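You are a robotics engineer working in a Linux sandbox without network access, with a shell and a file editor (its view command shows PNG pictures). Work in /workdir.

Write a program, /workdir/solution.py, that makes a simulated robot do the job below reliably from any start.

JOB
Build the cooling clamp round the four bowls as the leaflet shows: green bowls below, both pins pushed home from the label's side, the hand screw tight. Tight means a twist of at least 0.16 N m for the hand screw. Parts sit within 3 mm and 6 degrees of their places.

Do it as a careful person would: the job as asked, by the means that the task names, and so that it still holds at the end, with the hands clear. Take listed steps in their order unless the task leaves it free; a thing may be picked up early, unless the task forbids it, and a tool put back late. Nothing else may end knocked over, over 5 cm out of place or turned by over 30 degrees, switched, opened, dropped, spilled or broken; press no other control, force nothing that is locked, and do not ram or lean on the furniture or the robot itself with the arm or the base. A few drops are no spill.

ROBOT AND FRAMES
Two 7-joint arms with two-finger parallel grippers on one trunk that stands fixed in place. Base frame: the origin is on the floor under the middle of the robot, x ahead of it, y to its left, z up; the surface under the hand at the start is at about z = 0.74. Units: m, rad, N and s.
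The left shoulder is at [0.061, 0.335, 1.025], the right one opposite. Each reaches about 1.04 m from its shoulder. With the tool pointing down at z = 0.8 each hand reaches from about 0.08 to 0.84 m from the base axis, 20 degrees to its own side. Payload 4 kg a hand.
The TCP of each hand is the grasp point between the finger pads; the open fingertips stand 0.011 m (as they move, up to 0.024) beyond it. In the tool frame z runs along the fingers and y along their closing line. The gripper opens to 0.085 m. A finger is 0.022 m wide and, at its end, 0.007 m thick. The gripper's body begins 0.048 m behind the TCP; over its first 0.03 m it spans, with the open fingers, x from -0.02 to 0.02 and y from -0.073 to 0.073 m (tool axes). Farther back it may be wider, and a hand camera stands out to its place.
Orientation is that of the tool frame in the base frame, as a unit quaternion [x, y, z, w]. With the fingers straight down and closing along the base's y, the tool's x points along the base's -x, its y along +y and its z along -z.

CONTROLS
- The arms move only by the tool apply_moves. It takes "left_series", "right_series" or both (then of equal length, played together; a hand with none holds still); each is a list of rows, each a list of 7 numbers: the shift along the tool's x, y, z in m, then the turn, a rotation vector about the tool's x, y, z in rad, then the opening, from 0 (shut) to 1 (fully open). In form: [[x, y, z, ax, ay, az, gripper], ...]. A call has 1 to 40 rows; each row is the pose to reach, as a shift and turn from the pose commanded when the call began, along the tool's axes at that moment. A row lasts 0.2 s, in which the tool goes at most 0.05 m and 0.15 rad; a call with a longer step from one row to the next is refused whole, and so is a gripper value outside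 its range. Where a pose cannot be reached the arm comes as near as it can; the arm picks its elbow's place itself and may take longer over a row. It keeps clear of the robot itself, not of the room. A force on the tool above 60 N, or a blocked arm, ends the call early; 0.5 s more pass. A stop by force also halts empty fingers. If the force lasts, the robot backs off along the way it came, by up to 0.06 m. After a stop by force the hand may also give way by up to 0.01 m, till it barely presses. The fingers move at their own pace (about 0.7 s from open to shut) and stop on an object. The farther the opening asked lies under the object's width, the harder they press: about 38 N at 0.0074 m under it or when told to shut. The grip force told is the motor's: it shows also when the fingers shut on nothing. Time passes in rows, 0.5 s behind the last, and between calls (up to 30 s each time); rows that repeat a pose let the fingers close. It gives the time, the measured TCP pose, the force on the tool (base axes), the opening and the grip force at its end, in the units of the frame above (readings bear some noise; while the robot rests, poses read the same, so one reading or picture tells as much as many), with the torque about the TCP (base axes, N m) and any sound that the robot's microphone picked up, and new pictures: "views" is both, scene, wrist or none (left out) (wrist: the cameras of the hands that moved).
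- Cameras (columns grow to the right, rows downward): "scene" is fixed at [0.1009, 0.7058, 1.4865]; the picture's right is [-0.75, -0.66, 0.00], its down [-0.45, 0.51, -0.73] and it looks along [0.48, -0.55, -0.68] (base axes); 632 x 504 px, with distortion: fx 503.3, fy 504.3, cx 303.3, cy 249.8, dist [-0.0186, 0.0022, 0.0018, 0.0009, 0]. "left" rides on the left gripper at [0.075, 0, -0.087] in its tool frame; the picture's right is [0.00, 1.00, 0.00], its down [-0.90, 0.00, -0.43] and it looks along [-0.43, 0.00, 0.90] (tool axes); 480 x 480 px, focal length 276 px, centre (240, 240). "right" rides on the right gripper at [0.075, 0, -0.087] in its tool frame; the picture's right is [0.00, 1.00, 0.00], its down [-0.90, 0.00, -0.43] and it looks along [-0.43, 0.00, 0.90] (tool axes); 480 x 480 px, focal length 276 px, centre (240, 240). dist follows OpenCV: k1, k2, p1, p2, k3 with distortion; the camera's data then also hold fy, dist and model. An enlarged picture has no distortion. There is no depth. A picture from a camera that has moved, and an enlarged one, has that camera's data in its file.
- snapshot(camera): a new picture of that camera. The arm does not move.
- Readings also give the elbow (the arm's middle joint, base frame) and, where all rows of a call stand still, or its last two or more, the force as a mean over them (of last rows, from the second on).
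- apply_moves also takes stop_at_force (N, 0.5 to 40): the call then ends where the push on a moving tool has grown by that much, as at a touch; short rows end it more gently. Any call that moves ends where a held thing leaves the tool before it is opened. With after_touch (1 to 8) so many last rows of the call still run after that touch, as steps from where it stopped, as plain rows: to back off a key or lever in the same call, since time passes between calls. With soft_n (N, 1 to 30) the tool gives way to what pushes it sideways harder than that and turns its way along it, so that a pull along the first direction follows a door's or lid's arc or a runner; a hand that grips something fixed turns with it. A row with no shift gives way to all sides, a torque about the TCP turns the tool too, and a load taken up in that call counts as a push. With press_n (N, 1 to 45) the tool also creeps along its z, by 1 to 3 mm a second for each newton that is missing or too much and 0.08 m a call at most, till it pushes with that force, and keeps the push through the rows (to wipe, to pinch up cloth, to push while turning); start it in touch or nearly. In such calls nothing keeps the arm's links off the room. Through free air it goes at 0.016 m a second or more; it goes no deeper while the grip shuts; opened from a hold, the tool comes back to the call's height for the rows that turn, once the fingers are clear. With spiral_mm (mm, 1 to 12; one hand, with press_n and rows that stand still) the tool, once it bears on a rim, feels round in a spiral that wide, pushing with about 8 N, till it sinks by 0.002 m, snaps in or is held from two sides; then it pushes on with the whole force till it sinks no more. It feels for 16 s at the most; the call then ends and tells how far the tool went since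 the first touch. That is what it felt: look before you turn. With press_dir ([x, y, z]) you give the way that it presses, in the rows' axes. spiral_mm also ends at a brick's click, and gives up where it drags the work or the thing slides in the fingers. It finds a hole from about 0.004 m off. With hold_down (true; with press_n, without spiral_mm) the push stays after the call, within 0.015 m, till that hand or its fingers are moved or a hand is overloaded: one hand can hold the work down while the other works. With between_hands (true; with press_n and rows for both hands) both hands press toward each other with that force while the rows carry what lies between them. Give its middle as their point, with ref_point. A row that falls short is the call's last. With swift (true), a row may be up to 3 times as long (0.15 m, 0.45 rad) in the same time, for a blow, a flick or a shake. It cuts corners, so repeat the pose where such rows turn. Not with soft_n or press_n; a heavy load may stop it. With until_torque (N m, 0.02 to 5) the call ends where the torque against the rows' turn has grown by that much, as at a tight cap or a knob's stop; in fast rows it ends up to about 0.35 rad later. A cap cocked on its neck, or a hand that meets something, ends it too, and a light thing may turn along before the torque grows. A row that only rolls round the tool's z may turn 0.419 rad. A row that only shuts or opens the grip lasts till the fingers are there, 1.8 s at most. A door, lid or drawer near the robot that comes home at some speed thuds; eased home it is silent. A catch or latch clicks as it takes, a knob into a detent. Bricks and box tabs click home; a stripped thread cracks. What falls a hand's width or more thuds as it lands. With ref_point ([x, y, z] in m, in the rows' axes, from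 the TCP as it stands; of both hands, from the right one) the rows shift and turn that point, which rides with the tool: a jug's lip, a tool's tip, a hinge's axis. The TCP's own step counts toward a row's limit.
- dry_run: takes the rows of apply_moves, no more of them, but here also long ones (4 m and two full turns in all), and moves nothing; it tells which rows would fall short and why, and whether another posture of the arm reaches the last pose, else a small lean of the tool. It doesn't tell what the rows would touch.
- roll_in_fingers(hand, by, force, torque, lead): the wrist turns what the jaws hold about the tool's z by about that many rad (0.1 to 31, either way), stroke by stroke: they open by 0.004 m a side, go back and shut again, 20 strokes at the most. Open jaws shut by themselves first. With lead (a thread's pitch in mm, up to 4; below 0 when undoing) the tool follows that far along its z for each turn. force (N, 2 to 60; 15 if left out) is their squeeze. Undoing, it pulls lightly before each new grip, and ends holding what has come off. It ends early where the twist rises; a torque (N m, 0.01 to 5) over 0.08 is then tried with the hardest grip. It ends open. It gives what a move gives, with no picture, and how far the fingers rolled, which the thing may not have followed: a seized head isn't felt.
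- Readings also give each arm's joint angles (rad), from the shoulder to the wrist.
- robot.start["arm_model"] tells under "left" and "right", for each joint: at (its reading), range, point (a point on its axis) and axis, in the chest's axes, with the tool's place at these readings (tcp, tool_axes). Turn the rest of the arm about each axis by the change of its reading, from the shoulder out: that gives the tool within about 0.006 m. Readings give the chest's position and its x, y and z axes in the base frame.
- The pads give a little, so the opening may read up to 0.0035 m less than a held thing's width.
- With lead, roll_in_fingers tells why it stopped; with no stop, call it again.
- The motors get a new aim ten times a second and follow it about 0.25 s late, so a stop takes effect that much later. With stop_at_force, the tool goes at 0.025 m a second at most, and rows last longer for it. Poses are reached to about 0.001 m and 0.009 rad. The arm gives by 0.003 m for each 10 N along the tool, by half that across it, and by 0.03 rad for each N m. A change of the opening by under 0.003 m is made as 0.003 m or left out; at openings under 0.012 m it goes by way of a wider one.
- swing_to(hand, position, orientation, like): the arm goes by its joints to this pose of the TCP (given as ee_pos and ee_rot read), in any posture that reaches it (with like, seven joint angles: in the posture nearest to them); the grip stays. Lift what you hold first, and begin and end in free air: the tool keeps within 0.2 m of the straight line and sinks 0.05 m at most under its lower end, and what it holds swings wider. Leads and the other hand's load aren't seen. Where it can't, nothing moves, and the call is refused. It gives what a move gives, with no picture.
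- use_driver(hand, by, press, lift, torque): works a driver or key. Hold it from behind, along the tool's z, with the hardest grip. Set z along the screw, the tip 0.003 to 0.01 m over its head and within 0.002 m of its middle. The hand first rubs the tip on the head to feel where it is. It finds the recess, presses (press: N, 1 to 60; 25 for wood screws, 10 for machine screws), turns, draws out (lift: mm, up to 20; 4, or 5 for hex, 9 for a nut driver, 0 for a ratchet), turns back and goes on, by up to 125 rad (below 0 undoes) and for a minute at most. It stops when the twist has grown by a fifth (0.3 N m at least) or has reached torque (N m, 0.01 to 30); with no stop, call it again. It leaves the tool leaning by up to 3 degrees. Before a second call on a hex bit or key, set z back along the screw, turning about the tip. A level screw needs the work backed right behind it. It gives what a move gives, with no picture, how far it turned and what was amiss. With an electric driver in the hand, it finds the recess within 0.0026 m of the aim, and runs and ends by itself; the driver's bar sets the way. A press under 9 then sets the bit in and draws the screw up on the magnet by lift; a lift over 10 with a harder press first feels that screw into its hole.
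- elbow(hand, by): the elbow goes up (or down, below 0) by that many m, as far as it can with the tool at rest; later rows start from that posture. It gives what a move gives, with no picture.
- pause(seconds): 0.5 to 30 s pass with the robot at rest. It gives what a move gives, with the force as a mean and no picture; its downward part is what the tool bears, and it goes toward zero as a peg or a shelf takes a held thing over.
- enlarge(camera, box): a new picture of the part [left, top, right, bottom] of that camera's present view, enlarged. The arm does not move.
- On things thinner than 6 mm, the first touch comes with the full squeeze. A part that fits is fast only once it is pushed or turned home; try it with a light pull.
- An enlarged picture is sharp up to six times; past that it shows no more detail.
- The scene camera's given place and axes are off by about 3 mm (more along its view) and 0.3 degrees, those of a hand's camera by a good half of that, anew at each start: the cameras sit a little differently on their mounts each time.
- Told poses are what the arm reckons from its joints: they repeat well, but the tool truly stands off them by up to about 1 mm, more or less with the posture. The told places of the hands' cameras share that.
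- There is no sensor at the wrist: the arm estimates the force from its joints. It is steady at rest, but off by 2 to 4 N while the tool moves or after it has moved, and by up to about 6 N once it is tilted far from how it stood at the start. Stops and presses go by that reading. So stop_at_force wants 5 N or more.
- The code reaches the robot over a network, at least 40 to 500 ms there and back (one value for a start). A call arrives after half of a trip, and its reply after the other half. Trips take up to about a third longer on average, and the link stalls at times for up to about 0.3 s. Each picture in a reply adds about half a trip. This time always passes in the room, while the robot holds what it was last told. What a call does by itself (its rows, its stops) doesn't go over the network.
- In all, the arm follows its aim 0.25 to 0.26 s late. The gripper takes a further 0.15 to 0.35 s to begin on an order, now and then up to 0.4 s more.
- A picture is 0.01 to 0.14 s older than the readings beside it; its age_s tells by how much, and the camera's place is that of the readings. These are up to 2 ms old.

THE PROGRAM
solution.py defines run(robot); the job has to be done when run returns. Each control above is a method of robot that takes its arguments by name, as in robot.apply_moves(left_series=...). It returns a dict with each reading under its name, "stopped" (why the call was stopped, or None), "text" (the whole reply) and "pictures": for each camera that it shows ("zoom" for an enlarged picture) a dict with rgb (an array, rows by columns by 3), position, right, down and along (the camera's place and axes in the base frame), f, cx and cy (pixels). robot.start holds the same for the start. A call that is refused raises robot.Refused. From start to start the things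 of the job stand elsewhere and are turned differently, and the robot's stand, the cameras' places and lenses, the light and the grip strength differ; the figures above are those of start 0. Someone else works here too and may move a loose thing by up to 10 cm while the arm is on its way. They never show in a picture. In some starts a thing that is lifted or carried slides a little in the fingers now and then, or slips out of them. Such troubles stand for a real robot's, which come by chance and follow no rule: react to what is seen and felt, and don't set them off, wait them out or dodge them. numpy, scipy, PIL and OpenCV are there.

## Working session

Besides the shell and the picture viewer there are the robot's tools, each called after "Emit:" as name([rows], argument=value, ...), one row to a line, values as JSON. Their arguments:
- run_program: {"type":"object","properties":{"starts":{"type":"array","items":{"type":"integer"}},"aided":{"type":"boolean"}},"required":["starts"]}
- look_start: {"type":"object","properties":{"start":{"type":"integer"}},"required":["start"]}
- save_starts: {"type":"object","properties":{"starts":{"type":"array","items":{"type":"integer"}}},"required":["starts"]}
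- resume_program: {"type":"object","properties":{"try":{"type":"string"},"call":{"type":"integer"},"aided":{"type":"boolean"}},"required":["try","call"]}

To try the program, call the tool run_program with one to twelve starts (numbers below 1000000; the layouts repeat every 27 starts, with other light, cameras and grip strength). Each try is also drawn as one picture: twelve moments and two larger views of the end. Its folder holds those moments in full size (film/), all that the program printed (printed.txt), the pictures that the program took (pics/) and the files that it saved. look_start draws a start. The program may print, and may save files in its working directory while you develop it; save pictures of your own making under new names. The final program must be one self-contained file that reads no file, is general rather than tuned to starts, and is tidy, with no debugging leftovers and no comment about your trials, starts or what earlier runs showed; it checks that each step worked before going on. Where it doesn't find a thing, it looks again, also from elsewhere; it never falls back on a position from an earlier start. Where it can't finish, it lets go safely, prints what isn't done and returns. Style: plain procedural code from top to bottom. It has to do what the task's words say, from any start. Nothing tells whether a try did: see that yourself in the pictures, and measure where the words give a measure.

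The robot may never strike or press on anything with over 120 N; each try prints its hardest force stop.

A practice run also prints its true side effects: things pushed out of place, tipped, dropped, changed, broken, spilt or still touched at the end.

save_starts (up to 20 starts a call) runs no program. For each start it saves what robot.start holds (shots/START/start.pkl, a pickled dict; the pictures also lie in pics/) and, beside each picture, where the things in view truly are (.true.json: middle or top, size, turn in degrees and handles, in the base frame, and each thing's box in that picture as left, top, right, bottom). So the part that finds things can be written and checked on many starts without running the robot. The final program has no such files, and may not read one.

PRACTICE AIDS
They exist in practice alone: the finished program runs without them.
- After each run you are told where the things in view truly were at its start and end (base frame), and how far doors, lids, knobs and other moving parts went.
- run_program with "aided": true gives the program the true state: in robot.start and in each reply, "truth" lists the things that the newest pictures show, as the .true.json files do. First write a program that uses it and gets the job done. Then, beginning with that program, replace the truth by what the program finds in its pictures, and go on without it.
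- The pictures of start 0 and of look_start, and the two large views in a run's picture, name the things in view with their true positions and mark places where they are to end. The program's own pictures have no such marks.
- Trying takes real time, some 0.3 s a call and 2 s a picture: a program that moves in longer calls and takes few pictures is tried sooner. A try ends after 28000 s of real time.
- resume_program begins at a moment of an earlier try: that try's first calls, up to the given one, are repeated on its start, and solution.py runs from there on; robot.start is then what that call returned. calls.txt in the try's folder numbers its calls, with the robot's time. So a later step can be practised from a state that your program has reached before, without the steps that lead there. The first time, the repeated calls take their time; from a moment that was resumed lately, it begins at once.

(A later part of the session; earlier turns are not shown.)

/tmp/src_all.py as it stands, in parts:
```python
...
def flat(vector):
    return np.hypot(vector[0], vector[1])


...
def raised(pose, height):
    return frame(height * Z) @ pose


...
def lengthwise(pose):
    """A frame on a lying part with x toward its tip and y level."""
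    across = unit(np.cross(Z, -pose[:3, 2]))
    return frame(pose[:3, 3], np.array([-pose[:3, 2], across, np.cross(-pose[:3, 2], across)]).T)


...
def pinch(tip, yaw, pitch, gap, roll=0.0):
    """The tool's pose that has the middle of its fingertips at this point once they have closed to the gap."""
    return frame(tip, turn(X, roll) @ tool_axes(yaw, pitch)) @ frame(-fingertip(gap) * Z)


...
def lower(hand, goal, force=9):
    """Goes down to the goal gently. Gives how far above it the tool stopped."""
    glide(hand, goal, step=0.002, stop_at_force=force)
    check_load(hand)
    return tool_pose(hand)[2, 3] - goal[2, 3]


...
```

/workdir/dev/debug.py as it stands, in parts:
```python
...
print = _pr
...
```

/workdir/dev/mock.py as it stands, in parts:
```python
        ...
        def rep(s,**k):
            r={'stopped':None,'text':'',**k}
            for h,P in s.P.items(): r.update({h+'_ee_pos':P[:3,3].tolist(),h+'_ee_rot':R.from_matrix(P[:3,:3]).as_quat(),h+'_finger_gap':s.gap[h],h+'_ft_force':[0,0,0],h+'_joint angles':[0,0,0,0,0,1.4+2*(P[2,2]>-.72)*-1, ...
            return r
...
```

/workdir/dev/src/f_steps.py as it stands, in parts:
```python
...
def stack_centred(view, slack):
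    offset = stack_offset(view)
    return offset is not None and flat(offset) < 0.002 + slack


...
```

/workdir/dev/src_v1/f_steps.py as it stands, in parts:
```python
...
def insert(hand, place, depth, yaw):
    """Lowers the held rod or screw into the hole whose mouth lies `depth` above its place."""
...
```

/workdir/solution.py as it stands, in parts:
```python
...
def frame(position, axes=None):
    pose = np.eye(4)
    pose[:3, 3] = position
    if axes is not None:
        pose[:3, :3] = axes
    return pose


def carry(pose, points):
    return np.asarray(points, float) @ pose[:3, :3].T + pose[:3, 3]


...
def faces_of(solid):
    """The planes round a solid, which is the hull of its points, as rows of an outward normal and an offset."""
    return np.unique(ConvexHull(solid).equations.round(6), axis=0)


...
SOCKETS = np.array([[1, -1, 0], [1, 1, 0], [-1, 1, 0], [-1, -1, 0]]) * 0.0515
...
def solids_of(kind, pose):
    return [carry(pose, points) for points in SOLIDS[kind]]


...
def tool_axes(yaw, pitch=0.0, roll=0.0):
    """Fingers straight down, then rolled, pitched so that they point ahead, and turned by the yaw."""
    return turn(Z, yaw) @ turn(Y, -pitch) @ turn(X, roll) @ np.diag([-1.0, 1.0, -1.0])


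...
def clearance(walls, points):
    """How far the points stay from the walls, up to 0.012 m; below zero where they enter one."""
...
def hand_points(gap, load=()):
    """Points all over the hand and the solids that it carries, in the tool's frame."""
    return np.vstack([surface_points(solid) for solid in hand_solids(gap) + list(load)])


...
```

```bash
cd /workdir; sed -n 296,352p dev/src/f_steps.py; cat dev/resume.py; cat dev/debug.py; cat /tmp/probe.py; ls runs 2>/dev/null | tail -20; ls
```

```text
                   for pose in poses]
        travel(hand, raised(best_option(options, finger_gap(hand) + 0.014, solids or obstacles())[1], height))
        view = look_past_load(hand)
        if update_base(view):
            supposed = np.vstack(solids_of(load["kind"], load["pose"]))
            measure_load(hand, doubt)
            if np.abs(np.vstack(solids_of(load["kind"], load["pose"])) - supposed).max() < 0.008:
                return
        elif not find_base(view):
            search_base()
    raise RuntimeError("the part and the base do not hold still")


def feel_for_hole(hand, direction):
    rows = [[0.0] * 6 + [state["opening"][hand]]] * 5
    command("apply_moves", **{hand + "_series": rows}, press_n=12, spiral_mm=5,
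            press_dir=list(direction @ tool_pose(hand)[:3, :3]))
    check_load(hand)


def thread_on(hand, place, depth, aim):
    """Lowers the held part into its hole or over its tenons, which it first meets `depth` above its place."""
    for attempt in range(3):
        settle(hand, raised(aim(hand, place), depth + 0.007))
        measure_load(hand, doubt=attempt > 0)
        goal = aim(hand, place)
        settle(hand, raised(goal, depth + 0.004))
        short = lower(hand, raised(goal, -0.002)) - 0.002
        if short > 0.6 * depth and attempt > 0:
            feel_for_hole(hand, -Z)
            short = tool_pose(hand)[2, 3] - goal[2, 3]
        if short < min(0.4 * depth, 0.005 + 0.003 * attempt):
            let_go(hand, 0.04 * Z)
            return
        glide(hand, raised(tool_pose(hand), max(depth + 0.008 - short, 0.008)), step=0.005)
        check_load(hand)
        update_base(look_past_load(hand))
    raise RuntimeError("the part does not go down to its place")


def put_rod(hand, place):
    load = state["load"][hand]
    hover(hand, place, 0.05, 0, doubt=tilt(load["taken at"] @ load["pose"]) > 20)
    thread_on(hand, place, 0.024, aim_for)


def put_bowl(hand, place):
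    """The finger under the rim cannot follow into a bowl below, so later bowls are let go a little higher."""
    above_rods = 0.112 - place[2, 3]
    posts_and_rods = solids_of("base", state["base"])[1:5] + built_solids(["rod"])
    hover(hand, place, above_rods + 0.006, 100 * SIDE[hand], solids=posts_and_rods)
    settle(hand, raised(aim_for(hand, place), above_rods - 0.023))
    measure_load(hand)
    goal = aim_for(hand, place)
    settle(hand, raised(goal, above_rods - 0.025))
    if lower(hand, raised(goal, 0.02 if built_solids(["green bowl"]) else 0.003), 7) > 0.012:
        lift(hand)
"""python3 dev/resume.py RUN.START 'step name' [extra.py] : builds a solution that goes on from that step"""
import sys,glob,pickle,base64,subprocess
r,s=sys.argv[1].split('.'); d=glob.glob(f'/workdir/runs/{int(r):03d}_start{s}')[0]
CK=pickle.load(open(d+'/ck.pkl','rb')); call,(name,st)=[(c,x) for c,x in CK.items() if x[0]==sys.argv[2]][0]
open('/tmp/res.py','w').write(f'''
import base64 as _b64
def start_up(robot):
    state.update(_pk.loads(_b64.b64decode({base64.b64encode(pickle.dumps(st))!r}))); state['robot']=robot; state['reading'].update(robot.start); _N[0]={call}
    for t in state['things']: t['outline']=globals()[t['outline']]
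    STEPS[:]=STEPS[[s[0] for s in STEPS].index({name!r}):]
'''+(open(sys.argv[3]).read() if len(sys.argv)>3 else ''))
subprocess.run(['/workdir/dev/build.sh','/tmp/res.py']); print('resume',d.split('/')[-1],'call',call)


# ===== development wrapper (not part of the final program) =====
import pickle as _pk, time as _tm, traceback as _tb, sys as _sys
_LOG = open('log.txt', 'w'); _V = []; _N = [0]
_NAME = {'base':'clamp base','rod':'guide rod','green bowl':'green foil bowl','gold bowl':'gold foil bowl','former':'wooden former','yoke':'yoke bar','pin':'locking pin','screw':'hand screw'}
_CEN = {'base':(0,0,.053),'rod':(0,0,.0375),'green bowl':(0,0,-.0155),'gold bowl':(0,0,-.0155),'former':(0,0,-.028),'yoke':(0,0,-.007),'pin':(0,0,-.016),'screw':(0,0,-.021)}
def _f(v, k=1000, d=1): return '[' + ' '.join(f'{x*k:.{d}f}' for x in np.ravel(v)) + ']'
def _log(*a):
    print(f"{_N[0]:3d} {state.get('reading',{}).get('time',0):6.1f}", *a, file=_LOG); _LOG.flush()
def _who(n=2, d=3):
    f = _sys._getframe(n); out = []
    while f and len(out) < d:
        if not f.f_code.co_name.startswith(('_', '<')): out.append(f.f_code.co_name)
        f = f.f_back
    return '<'.join(out)
_truth = [[]]; _LIMIT = 950
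_command = command
def _cmd(name, **a):
    _N[0] += 1
    if _N[0] > _LIMIT: raise SystemError('call limit')
    r = _command(name, **a)
    if r.get('truth'): _truth[0] = r['truth']
    if name in ('snapshot', 'enlarge'): return r
    extra = [l for l in r['text'].split('\n') if l and not l.startswith(('left_','right_','chest','time','truth','every row','left joints','right joints'))]
    if name == 'dry_run':
        if extra: _log('dry', extra)
        return r
    h = a.get('hand') or ('left' if 'left_series' in a else 'right')
    t = tool_pose(h)
    _log(h[0].upper(), _who(), len(a.get(h+'_series', ())), _f(t[:3,3]), 'yaw %.0f' % lean_and_yaw(h, t)[1], 'F', _f(force_on(h),1), 'gap %.1f/%.0f' % (finger_gap(h)*1000, r[h+'_grip_force']), ('J' + _f(r[h+'_joint angles'],1,1)) if 'travel' in _who() or name != 'apply_moves' else '', ('!! %s' % extra) if extra else '')
    if 'left_series' in a and 'right_series' in a:
        _log('R', '(both)', _f(tool_pose('right')[:3,3]), 'F', _f(force_on('right'),1), 'gap %.1f' % (finger_gap('right')*1000))
        if _SPY:
            _N[0] += 1; T = _command('snapshot', camera='scene').get('truth') or []
            _log('   truth', [(t['name'][-4:], _f(t['centre'],1000,0), t['yaw'], t['tilt']) for t in T if t['name'] in ('clamp base', 'locking pin')])
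    return r
_SPY = False
command = _cmd
_hand_view = hand_view
def _hv(hand, picture):
    v = _hand_view(hand, picture); v['id'] = len(_V); v['truth'] = _truth[0]
    _V.append(dict(picture={k: (cv2.imencode('.png', x)[1] if k == 'rgb' else x) for k, x in picture.items()}, hand=hand, tool=tool_pose(hand), gap=finger_gap(hand), truth=_truth[0], who=_who(2, 5), call=_N[0], fits=[],
                   state=_pk.loads(_pk.dumps({k: ([{a: (b.__name__ if callable(b) else b) for a, b in t.items() if a != 'views'} for t in x] if k == 'things' else x) for k, x in state.items() if k not in ('robot', 'reading')}))))
    return v
hand_view = _hv
_fit_part = fit_part
def _fp(views, kind, pose, ways, outline=None):
    p, s = _fit_part(views, kind, pose, ways, outline)
    c = carry(p, _CEN[kind]); T = [t for t in views[-1].get('truth') or [] if t['name'] == _NAME[kind]]
    e = ''
    if T:
        t = min(T, key=lambda t: np.linalg.norm(c - t['centre'])); e = f"err {_f(c - t['centre'])} truth {_f(t['centre'],1000,0)} y{t['yaw']:.0f} t{t['tilt']}"
    who = _who(2, 4)
    if not (who.startswith('measure<take_stock') and views[-1]['f'] < 280 ):
        _log('   fit', kind, who, 'v', [v.get('id') for v in views], 'sup %.2f' % s, 'moved', _f(p[:3,3] - pose[:3,3]), '%.1fdeg' % np.degrees(Rotation.from_matrix(p[:3,:3] @ pose[:3,:3].T).magnitude()), 'tilt %.1f' % tilt(p), e)
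    for v in views:
        if 'id' in v: _V[v['id']]['fits'].append((kind, (outline or LOOKS[kind][0]).__name__, pose, p, s, ways, who))
    return p, s
fit_part = _fp
_CK = {}
def _snap(): return _pk.loads(_pk.dumps({k: ([{a: (b.__name__ if callable(b) else b) for a, b in t.items()} for t in x] if k == 'things' else {a: b for a, b in x.items() if a not in ('pictures', 'truth')} if k == 'reading' else x) for k, x in state.items() if k != 'robot'}))
_build_in = build_in
def _bi(kind, place, put):
    name = next(s[0] for s in STEPS if s[2] is place)
    _CK[_N[0]] = (name, _snap()); _pk.dump(_CK, open('ck.pkl', 'wb'))
    _log('=====', name); _STEP[0] = name
    r = _build_in(kind, place, put)
    _log('===== result', name, r)
    return r
build_in = _bi; _STEP = [None]
_print = print
def _pr(*a, **k):
    if 'file' not in k: _log('PRINT', *a)
    _print(*a, **k)
print = _pr
_run = run
def run(robot):
    t0 = _tm.time(); c0 = _tm.process_time()
    try: _run(robot)
    except Exception:
        _log(_tb.format_exc()); _print(_tb.format_exc()[-600:])
    _log('END real %.0f cpu %.0f views %d' % (_tm.time() - t0, _tm.process_time() - c0, len(_V)))
    _pk.dump(_V, open('views.pkl', 'wb'))

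def run(robot):
    s = robot.start
    S0 = {'left': np.array([0.061, 0.335, 1.025]), 'right': np.array([0.061, -0.335, 1.025])}
    state.update(robot=robot, reading=dict(s), load=dict.fromkeys(HANDS), opening={'left': 1., 'right': 0.}, shoulder=S0)
    for h in HANDS: print(h, s[h+'_ee_pos'], lean_and_yaw(h, tool_pose(h)), s[h+'_joint angles'], s[h+'_elbow'], s[h+'_finger_gap'])
    hand = 'right'
    def dry(way, label):
        t = robot.dry_run(right_series=rows_for(hand, way))['text']; print(label, len(way), t[:700].replace('\n', ' | '))
    here = tool_pose(hand)
    dry([raised(here, .06)], 'up')
    for yaw in (0, -20, 20, -45):
        pose = frame((.5445, .181, .762+.132), tool_axes(yaw, 15))
        dry([within_reach(hand, raised(p, 0.06)) for p in line(hand, here, pose, 0.15, 40)] + [pose], f'yaw {yaw} {np.linalg.norm(from_shoulder(hand, pose)):.3f}')
    pose = frame((.56, -.1, .80), here[:3, :3])
    dry([within_reach(hand, raised(p, 0.06)) for p in line(hand, here, pose, 0.15, 40)] + [pose], 'down')
024_start24
024_start25
024_start26
024_start31
024_start35
024_start41
024_start44
025_start108
025_start109
025_start110
025_start111
025_start112
025_start113
025_start114
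025_start115
025_start116
025_start117
025_start118
025_start119
026_start111
__pycache__
dev
mont.py
pics
runs
shots
solution.py
start0
summ.py
```

```bash
cd /workdir; cat runs/026_start111/printed.txt | tail -30; cat dev/build.sh; diff -r dev/src_v5 dev/src
```

```text
left [0.5195, 0.5603, 1.0325] (array([ 0.00261278, -0.00107867,  0.        ]), np.float64(45.13401815574922)) [-0.339, 0.504, 0.22, 1.236, -0.106, 1.41, 2.902] [0.2509, 0.4032, 1.392] 0.0128
right [0.5067, -0.1462, 0.8449] (array([ 0.26647162, -0.00739772,  0.        ]), np.float64(-271.96143282799255)) [-0.019, 0.642, -0.367, 1.766, -0.059, 0.688, -1.831] [0.31, -0.341, 1.3629] 0.0397
up 1 every row is in reach
yaw 0 0.676 9 right hand would fall short: row 6, 7, 8, 9 (row 6: joint 7 at its end (1 is at the shoulder); short by 0.009 m and 1.204 rad; another posture of the arm reaches the last pose)
yaw -20 0.700 8 right hand would fall short: row 5, 6, 7, 8 (row 5: joint 7 at its end (1 is at the shoulder); short by 0.013 m and 1.553 rad; another posture of the arm reaches the last pose)
yaw 20 0.658 9 right hand would fall short: row 5, 6, 7, 8, 9 (row 5: joint 7 at its end (1 is at the shoulder); short by 0.01 m and 1.431 rad; another posture of the arm reaches the last pose)
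yaw -45 0.734 8 right hand would fall short: row 6, 7, 8 (row 6: joint 7 at its end (1 is at the shoulder); short by 0.013 m and 1.518 rad; another posture of the arm reaches the last pose)
down 2 every row is in reach
#!/bin/bash
cd /workdir; if [ "$1" = final ]; then cat dev/src/*.py > solution.py; else cat dev/src/*.py dev/debug.py $1 > solution.py; fi; python3 -m py_compile solution.py && echo built $(wc -l < solution.py)
diff -r dev/src_v5/d_motion.py dev/src/d_motion.py
97,99c97,104
<     back = np.linalg.inv(tool_pose(hand))
<     return [[*move[:3, 3], *Rotation.from_matrix(move[:3, :3]).as_rotvec(), state["opening"][hand]]
<             for move in (back @ pose for pose in poses)]
---
>     """The rows that lead through the poses. Their rotation vectors go on growing past half a turn."""
>     back, rows, swing = np.linalg.inv(tool_pose(hand)), [], 0 * Z
>     for move in (back @ pose for pose in poses):
>         short = Rotation.from_matrix(move[:3, :3]).as_rotvec()
>         long = short - 2 * np.pi * unit(short + 1e-12)
>         swing = long if np.linalg.norm(long - swing) < np.linalg.norm(short - swing) else short
>         rows.append([*move[:3, 3], *swing, state["opening"][hand]])
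>     return rows
255c260,263
<     for _, hand, pose in sorted(ranked, key=lambda option: option[0])[:8]:
---
>     ranked = sorted(ranked, key=lambda option: option[0])[:8]
>     for number, (_, hand, pose) in enumerate(ranked + ranked):
>         if number == len(ranked):
>             untangle(hand)
diff -r dev/src_v5/e_stock.py dev/src/e_stock.py
120c120
<         return [pose @ frame(0 * Z, turn(Z, angle)) for angle in (0, 20, 40)]
---
>         return [pose @ frame(0 * Z, turn(Z, angle)) for angle in (0, 20, -20)]
diff -r dev/src_v5/f_steps.py dev/src/f_steps.py
44,45c44,45
<         return [(cost, lengthwise(pose) @ pinch((x, 0, z), yaw, pitch, 0.013))
<                 for cost, x, z, yaw, pitch in ((0, -0.0115, -0.0062, 0, 25), (1, -0.0125, -0.0042, 0, 8))]
---
>         return [(cost, lengthwise(pose) @ pinch((x, 0, z), 0, pitch, 0.013))
>                 for cost, x, z, pitch in ((0, -0.0115, -0.0062, 25), (1, -0.0125, -0.0042, 8), (2, -0.0075, -0.002, 22))]
73,74c73,79
< def plan_grasp(thing, hands):
<     """Gives the hand, its pose, and whether that hold is one for building the thing in."""
---
> def builders(kind):
>     """The hands that may build a part in. The left one is needed behind the yoke while a pin goes in."""
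>     return ["right"] if kind == "pin" else HANDS
> 
> 
> def plan_grasp(thing):
>     """Gives the hand, its pose, and the function that lists the holds among which that pose is."""
79,80c84,85
<     for holds, takers in ((holds_of, hands), (makeshift_holds_of, HANDS)):
<         options = [(cost + 3 * (hand != nearer), hand, hold) for hand in takers for cost, hold in holds(thing, hand)]
---
>     for holds, hands in ((holds_of, builders(kind)), (makeshift_holds_of, HANDS)):
>         options = [(cost + 3 * (hand != nearer), hand, hold) for hand in hands for cost, hold in holds(thing, hand)]
82c87
<             return *best_option(options, GAPS[kind][0], solids, 0.04), holds is holds_of
---
>             return *best_option(options, GAPS[kind][0], solids, 0.04), holds
113c118
< def fetch(thing, hands):
---
> def fetch(thing):
115,116c120,121
<     kind, planned_for = thing["kind"], thing["pose"]
<     hand, grasp, proper = plan_grasp(thing, hands)
---
>     kind = thing["kind"]
>     hand, grasp, holds = plan_grasp(thing)
125c130,132
<     grasp = thing["pose"] @ np.linalg.inv(planned_for) @ grasp
---
>     grasp = min((hold for _, hold in holds(thing, hand)), key=lambda hold: np.linalg.norm(hold - grasp), default=None)
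>     if grasp is None or not is_at(hand, grasp, 0.2, 40):
>         raise RuntimeError(f"the {kind} does not lie as it did")
144c151,152
<     state["load"][hand] = {"kind": kind, "pose": in_hand, "taken at": tool_pose(hand), "tries left": 3 * proper}
---
>     state["load"][hand] = {"kind": kind, "pose": in_hand, "taken at": tool_pose(hand),
>                            "tries left": 3 if holds is holds_of else 0}
173a182,187
> def awkwardness(thing):
>     """The cost of the easiest hold on a thing with which it can be built in."""
>     return min([10] + [cost + strain(hand, hold) for hand in builders(thing["kind"])
>                        for cost, hold in holds_of(thing, hand)])
> 
> 
175c189
<     """Sets the held part down where the board has most room, the way up that it was when it was taken."""
---
>     """Sets the held part down where it has room and is easy to take again, the way up that it was before."""
178c192
<     spots = board + np.array(list(itertools.product(np.linspace(-0.1, 0.1, 7), np.linspace(-0.39, 0.39, 27), [0])))
---
>     spots = board + np.array(list(itertools.product(np.linspace(-0.1, 0.1, 5), np.linspace(-0.39, 0.39, 20), [0])))
183c197
<     for number, yaw in itertools.product(np.argsort(costs)[:8], range(0, 360, 30)):
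---
>     for number, yaw in itertools.product(np.argsort(costs)[:40], range(0, 360, 30)):
187c201,203
<         options.append((costs[number] + abs(lean_and_yaw(hand, pose)[1]) / 90, hand, pose))
---
>         if strain(hand, pose) < 3:
>             cost = costs[number] + abs(lean_and_yaw(hand, pose)[1]) / 90
>             options.append((cost + awkwardness(thing_at(load["kind"], pose @ load["pose"])), hand, pose))
351c367,370
<     """Presses the former into the bowls, and pushes their stack to the middle with it. It has 3 mm of play in them."""
---
>     """Presses the former into the bowls, and centres their stack by stirring it with the former.
> 
>     The former has some play in the bowls, so an inward spiral leaves the stack behind at the spiral's middle.
>     """
357,370c376,385
<     seat = raised(goal, lower(hand, raised(goal, -0.01), 15) - 0.01)
<     settle(hand, raised(seat, 0.0035))
<     stroke, last_way = 0.003, 0 * X
<     for _ in range(5):
<         view = look(hand)
<         check_load(hand)
<         update_base(behind(view, held_solids(hand)))
<         offset, goal = stack_offset(view), aim_for(hand, place)
<         goal[2, 3] = seat[2, 3] + 0.0035
<         if offset is None or flat(offset) < 0.001:
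<             break
<         stroke, last_way = np.clip(stroke - offset @ last_way, 0.002, 0.006), -unit(offset)
<         glide(hand, frame(stroke * last_way) @ goal, step=0.001)
<     settle(hand, goal)
---
>     height = lower(hand, raised(goal, -0.01), 15) - 0.01
>     settle(hand, raised(goal, 0.028))
>     measure_load(hand)
>     goal = raised(aim_for(hand, place), height)
>     settle(hand, raised(goal, 0.005))
>     radii = np.r_[np.linspace(0.003, 0.007, 6), np.linspace(0.007, 0.0025, 60), 0]
>     spiral = [frame(radius * heading(30 * i) + 0.005 * Z) @ goal for i, radius in enumerate(radii)]
>     for rows in (spiral[:34], spiral[34:]):
>         glide(hand, *rows, step=0.005)
>     settle(hand, raised(goal, 0.003))
381c396,399
<     """Sets the left hand's fingers against the far side of the yoke, astride the spot where the pin comes out."""
---
>     """Presses the yoke down on its post with the left hand, and then sets the fingers against its far side.
> 
>     They stand astride the spot where the pin comes out.
>     """
382a401
>     on_top = frame(state["base"][:3, :3] @ (-0.0275, -0.5 * place[1, 3], 0.017)) @ fork
385c404,406
<     travel("left", raised(behind_tip, 0.015))
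---
>     travel("left", raised(on_top, 0.02))
>     lower("left", raised(on_top, -0.006), 8)
>     glide("left", raised(on_top, 0.025), raised(behind_tip, 0.042), raised(behind_tip, 0.015), step=0.02)
528,529c549
<     hands = HANDS if kind != "pin" else ["right"]
<     hand, thing = hands[0], None
---
>     hand, thing = builders(kind)[0], None
540c560
<                     hand = hands[0]
---
>                     hand = "right"
544c564
<                     hand = fetch(thing, hands)
---
>                     hand = fetch(thing)
```

```bash
cd /workdir; dev/build.sh final; cat > /tmp/t.py <<'E'
import sys; sys.path.insert(0,'/workdir')
from solution import *
base=np.eye(4)
sol=solids_of('base',base)[1:]+[s for i in range(4) for s in solids_of('rod',frame(SOCKETS[i]))]+solids_of('former',frame(.077*Z))
walls=[(s.min(0),s.max(0),faces_of(s)) for s in sol]
yw=[(s.min(0),s.max(0),faces_of(s)) for s in solids_of('yoke',frame(.096*Z))]
for y in (-.102,.102):
  fork=frame((0.0275,y,.1),tool_axes(180,0,30))@frame(-0.003*Z)
  for share in (.5,.6,.65,.7):
    for dz in (.0203,.0143):
      top=frame((-0.0275,-share*y,dz))@fork
      P=carry(top,hand_points(.013))
      low=P[P[:,2].argmin()]
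      print(y,share,dz,'low',low.round(4),'clear',round(clearance(walls,P),4),'yoke',round(clearance(yw,P),4))
E
python3 /tmp/t.py
```

```text
built 1829
-0.102 0.5 0.0203 low [-0.0115 -0.0489  0.096 ] clear 0.012 yoke -0.0
-0.102 0.5 0.0143 low [-0.0115 -0.0489  0.09  ] clear 0.012 yoke -0.006
-0.102 0.6 0.0203 low [-0.0115 -0.0387  0.096 ] clear 0.012 yoke -0.0
-0.102 0.6 0.0143 low [-0.0115 -0.0387  0.09  ] clear 0.012 yoke -0.0023
-0.102 0.65 0.0203 low [-0.0115 -0.0336  0.096 ] clear 0.012 yoke -0.0
-0.102 0.65 0.0143 low [-0.0115 -0.0336  0.09  ] clear 0.012 yoke -0.006
-0.102 0.7 0.0203 low [-0.0115 -0.0285  0.096 ] clear 0.012 yoke -0.0
-0.102 0.7 0.0143 low [-0.0115 -0.0285  0.09  ] clear 0.012 yoke -0.006
0.102 0.5 0.0203 low [-0.0115  0.0531  0.096 ] clear 0.0084 yoke -0.0
0.102 0.5 0.0143 low [-0.0115  0.0531  0.09  ] clear 0.0024 yoke -0.006
0.102 0.6 0.0203 low [-0.0115  0.0429  0.096 ] clear 0.0084 yoke -0.0
0.102 0.6 0.0143 low [-0.0115  0.0429  0.09  ] clear 0.0038 yoke -0.0029
0.102 0.65 0.0203 low [-0.0115  0.0378  0.096 ] clear 0.0098 yoke -0.0
0.102 0.65 0.0143 low [-0.0115  0.0378  0.09  ] clear 0.0064 yoke -0.0041
0.102 0.7 0.0203 low [-0.0115  0.0327  0.096 ] clear 0.0115 yoke -0.0
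0.102 0.7 0.0143 low [-0.0115  0.0327  0.09  ] clear 0.0076 yoke -0.006
```

```bash
cd /workdir; cat dev/ed.py | head -30; python3 - <<'E'
import sys; sys.path.insert(0,'/workdir/dev')
from ed import *
rep("(-0.0275, -0.5 * place[1, 3], 0.017)", "(-0.0275, -0.65 * place[1, 3], 0.02)")
rep('''lower("left", raised(on_top, -0.006), 8)''','''lower("left", raised(on_top, -0.004), 8)''')
rep('''raised(behind_tip, 0.042), raised(behind_tip, 0.015), step=0.02)''','''raised(behind_tip, 0.045), raised(behind_tip, 0.015), step=0.02)''')
rep('''"""Presses the yoke down on its post with the left hand''','''"""Presses the yoke down on its posts with the left hand''')
rep("flat(offset) < 0.002 + slack","flat(offset) < 0.0016 + slack")
rep('''        return [(cost, lengthwise(pose) @ pinch((x, 0, z), 0, pitch, 0.013))
                for cost, x, z, pitch in ((0, -0.0115, -0.0062, 25), (1, -0.0125, -0.0042, 8), (2, -0.0075, -0.002, 22))]''','''        return [(cost, lengthwise(pose) @ pinch((x, 0, z), 0, pitch, 0.013)) for cost, x, z, pitch
                in ((0, -0.0115, -0.0062, 25), (1, -0.0125, -0.0042, 8), (2, -0.0075, -0.002, 22))]''')
E
awk 'length>120{print FILENAME": "FNR}' dev/src/*.py; dev/build.sh; time python3 dev/mock.py 0.02 3 7 | tail -20
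```

```text
import glob
def rep(old,new,count=1):
    hits=[f for f in sorted(glob.glob('/workdir/dev/src/*.py')) if old in open(f).read()]
    assert len(hits)==1,(len(hits),old[:80])
    s=open(hits[0]).read(); assert count==0 or s.count(old)==count,(s.count(old),old[:80])
    open(hits[0],'w').write(s.replace(old,new))
def fn(name,new):
    """replace a whole top-level function"""
    import re
    hits=[f for f in sorted(glob.glob('/workdir/dev/src/*.py')) if re.search(r'^def '+name+r'\(',open(f).read(),re.M)]
    assert len(hits)==1,(name,hits)
    s=open(hits[0]).read(); a=re.search(r'^def '+name+r'\(',s,re.M).start()
    m=re.search(r'\n\n\n(?=\S)',s[a:]); b=a+m.start() if m else len(s.rstrip('\n'))
    new=new.strip('\n')
    open(hits[0],'w').write(s[:a]+new+s[b:] if new else (s[:a]+s[b+3:] if m else s[:a].rstrip('\n')+'\n'))
built 1913
3 {'move': 275, 'pic': 151, 'dry': 43, 'swing': 4} t706 ['The clamp is built and the hand screw is tight.'] slips 0
7 {'move': 289, 'pic': 157, 'dry': 47, 'swing': 6} t745 ['The clamp is built and the hand screw is tight.'] slips 1
real	1m5.573s
user	1m5.618s
sys	0m0.308s
```

```bash
cd /workdir; cat dev/src/*.py /tmp/probe.py > solution.py
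```

```text
(no output)
```

Emit:
resume_program(try="025_start111", call=480)

```text
start 111: the program ran to its end; ended at 906 s after 6 calls; force stops 0; side effects: clamp screw is still touched; picture: runs/027_start111/film.png
truly, at the start (base frame, m): guide rod middle [0.735, 0.005, 0.789], turned -90.0 degrees; guide rod middle [0.735, -0.05, 0.789], turned -90.0 degrees; guide rod middle [0.735, -0.105, 0.789], turned -90.0 degrees; guide rod middle [0.735, -0.16, 0.789], turned -90.0 degrees; green foil bowl middle [0.783, 0.595, 0.769], turned -38.0 degrees; green foil bowl middle [0.538, 0.397, 0.769], turned -90.0 degrees; gold foil bowl middle [0.702, 0.397, 0.769], turned -90.0 degrees; gold foil bowl middle [0.538, 0.559, 0.769], turned -90.0 degrees; wooden former middle [0.625, -0.07, 0.78], turned -90.0 degrees; yoke bar middle [0.71, 0.18, 0.759], turned -90.0 degrees; locking pin middle [0.519, -0.005, 0.767], turned -90.0 degrees; locking pin middle [0.519, -0.07, 0.767], turned -90.0 degrees; hand screw middle [0.505, -0.15, 0.777], turned 90.0 degrees; clamp base middle [0.545, 0.18, 0.815], turned -90.0 degrees; clamp parts board middle [0.62, 0.18, 0.759], turned -90.0 degrees
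truly, at the end (base frame, m): guide rod middle [0.596, 0.13, 0.799], turned -80.0 degrees; guide rod middle [0.596, 0.233, 0.799], turned -30.0 degrees; guide rod middle [0.493, 0.232, 0.799], turned -91.0 degrees; guide rod middle [0.493, 0.13, 0.799], turned -90.0 degrees; green foil bowl middle [0.544, 0.182, 0.783], turned -33.0 degrees; green foil bowl middle [0.544, 0.182, 0.779], turned -34.0 degrees; gold foil bowl middle [0.545, 0.182, 0.787], turned -63.0 degrees; gold foil bowl middle [0.545, 0.182, 0.791], turned -64.0 degrees; wooden former middle [0.544, 0.182, 0.806], turned -92.0 degrees; yoke bar middle [0.544, 0.181, 0.851], turned -90.0 degrees; locking pin middle [0.544, 0.079, 0.862], turned -90.0 degrees; locking pin middle [0.543, 0.283, 0.862], turned -90.0 degrees; hand screw middle [0.506, -0.15, 0.816], turned 90.0 degrees; clamp base middle [0.544, 0.181, 0.815], turned -90.0 degrees; clamp parts board middle [0.62, 0.18, 0.759], turned -90.0 degrees
left [0.5195, 0.5603, 1.0325] (array([ 0.00261278, -0.00107867,  0.        ]), np.float64(45.13401815574922)) [-0.339, 0.504, 0.22, 1.236, -0.106, 1.41, 2.902] [0.2509, 0.4032, 1.392] 0.0128
right [0.5067, -0.1462, 0.8449] (array([ 0.26647162, -0.00739772,  0.        ]), np.float64(-271.96143282799255)) [-0.019, 0.642, -0.367, 1.766, -0.059, 0.688, -1.831] [0.31, -0.341, 1.3629] 0.0397
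up 1 every row is in reach
yaw 0 0.676 9 every row is in reach
yaw -20 0.700 8 every row is in reach
yaw 20 0.658 9 every row is in reach
yaw -45 0.734 8 every row is in reach
down 2 every row is in reach
```

```bash
cd /workdir; dev/build.sh; cp -r dev/src dev/src_v6
```

```text
built 1913
```

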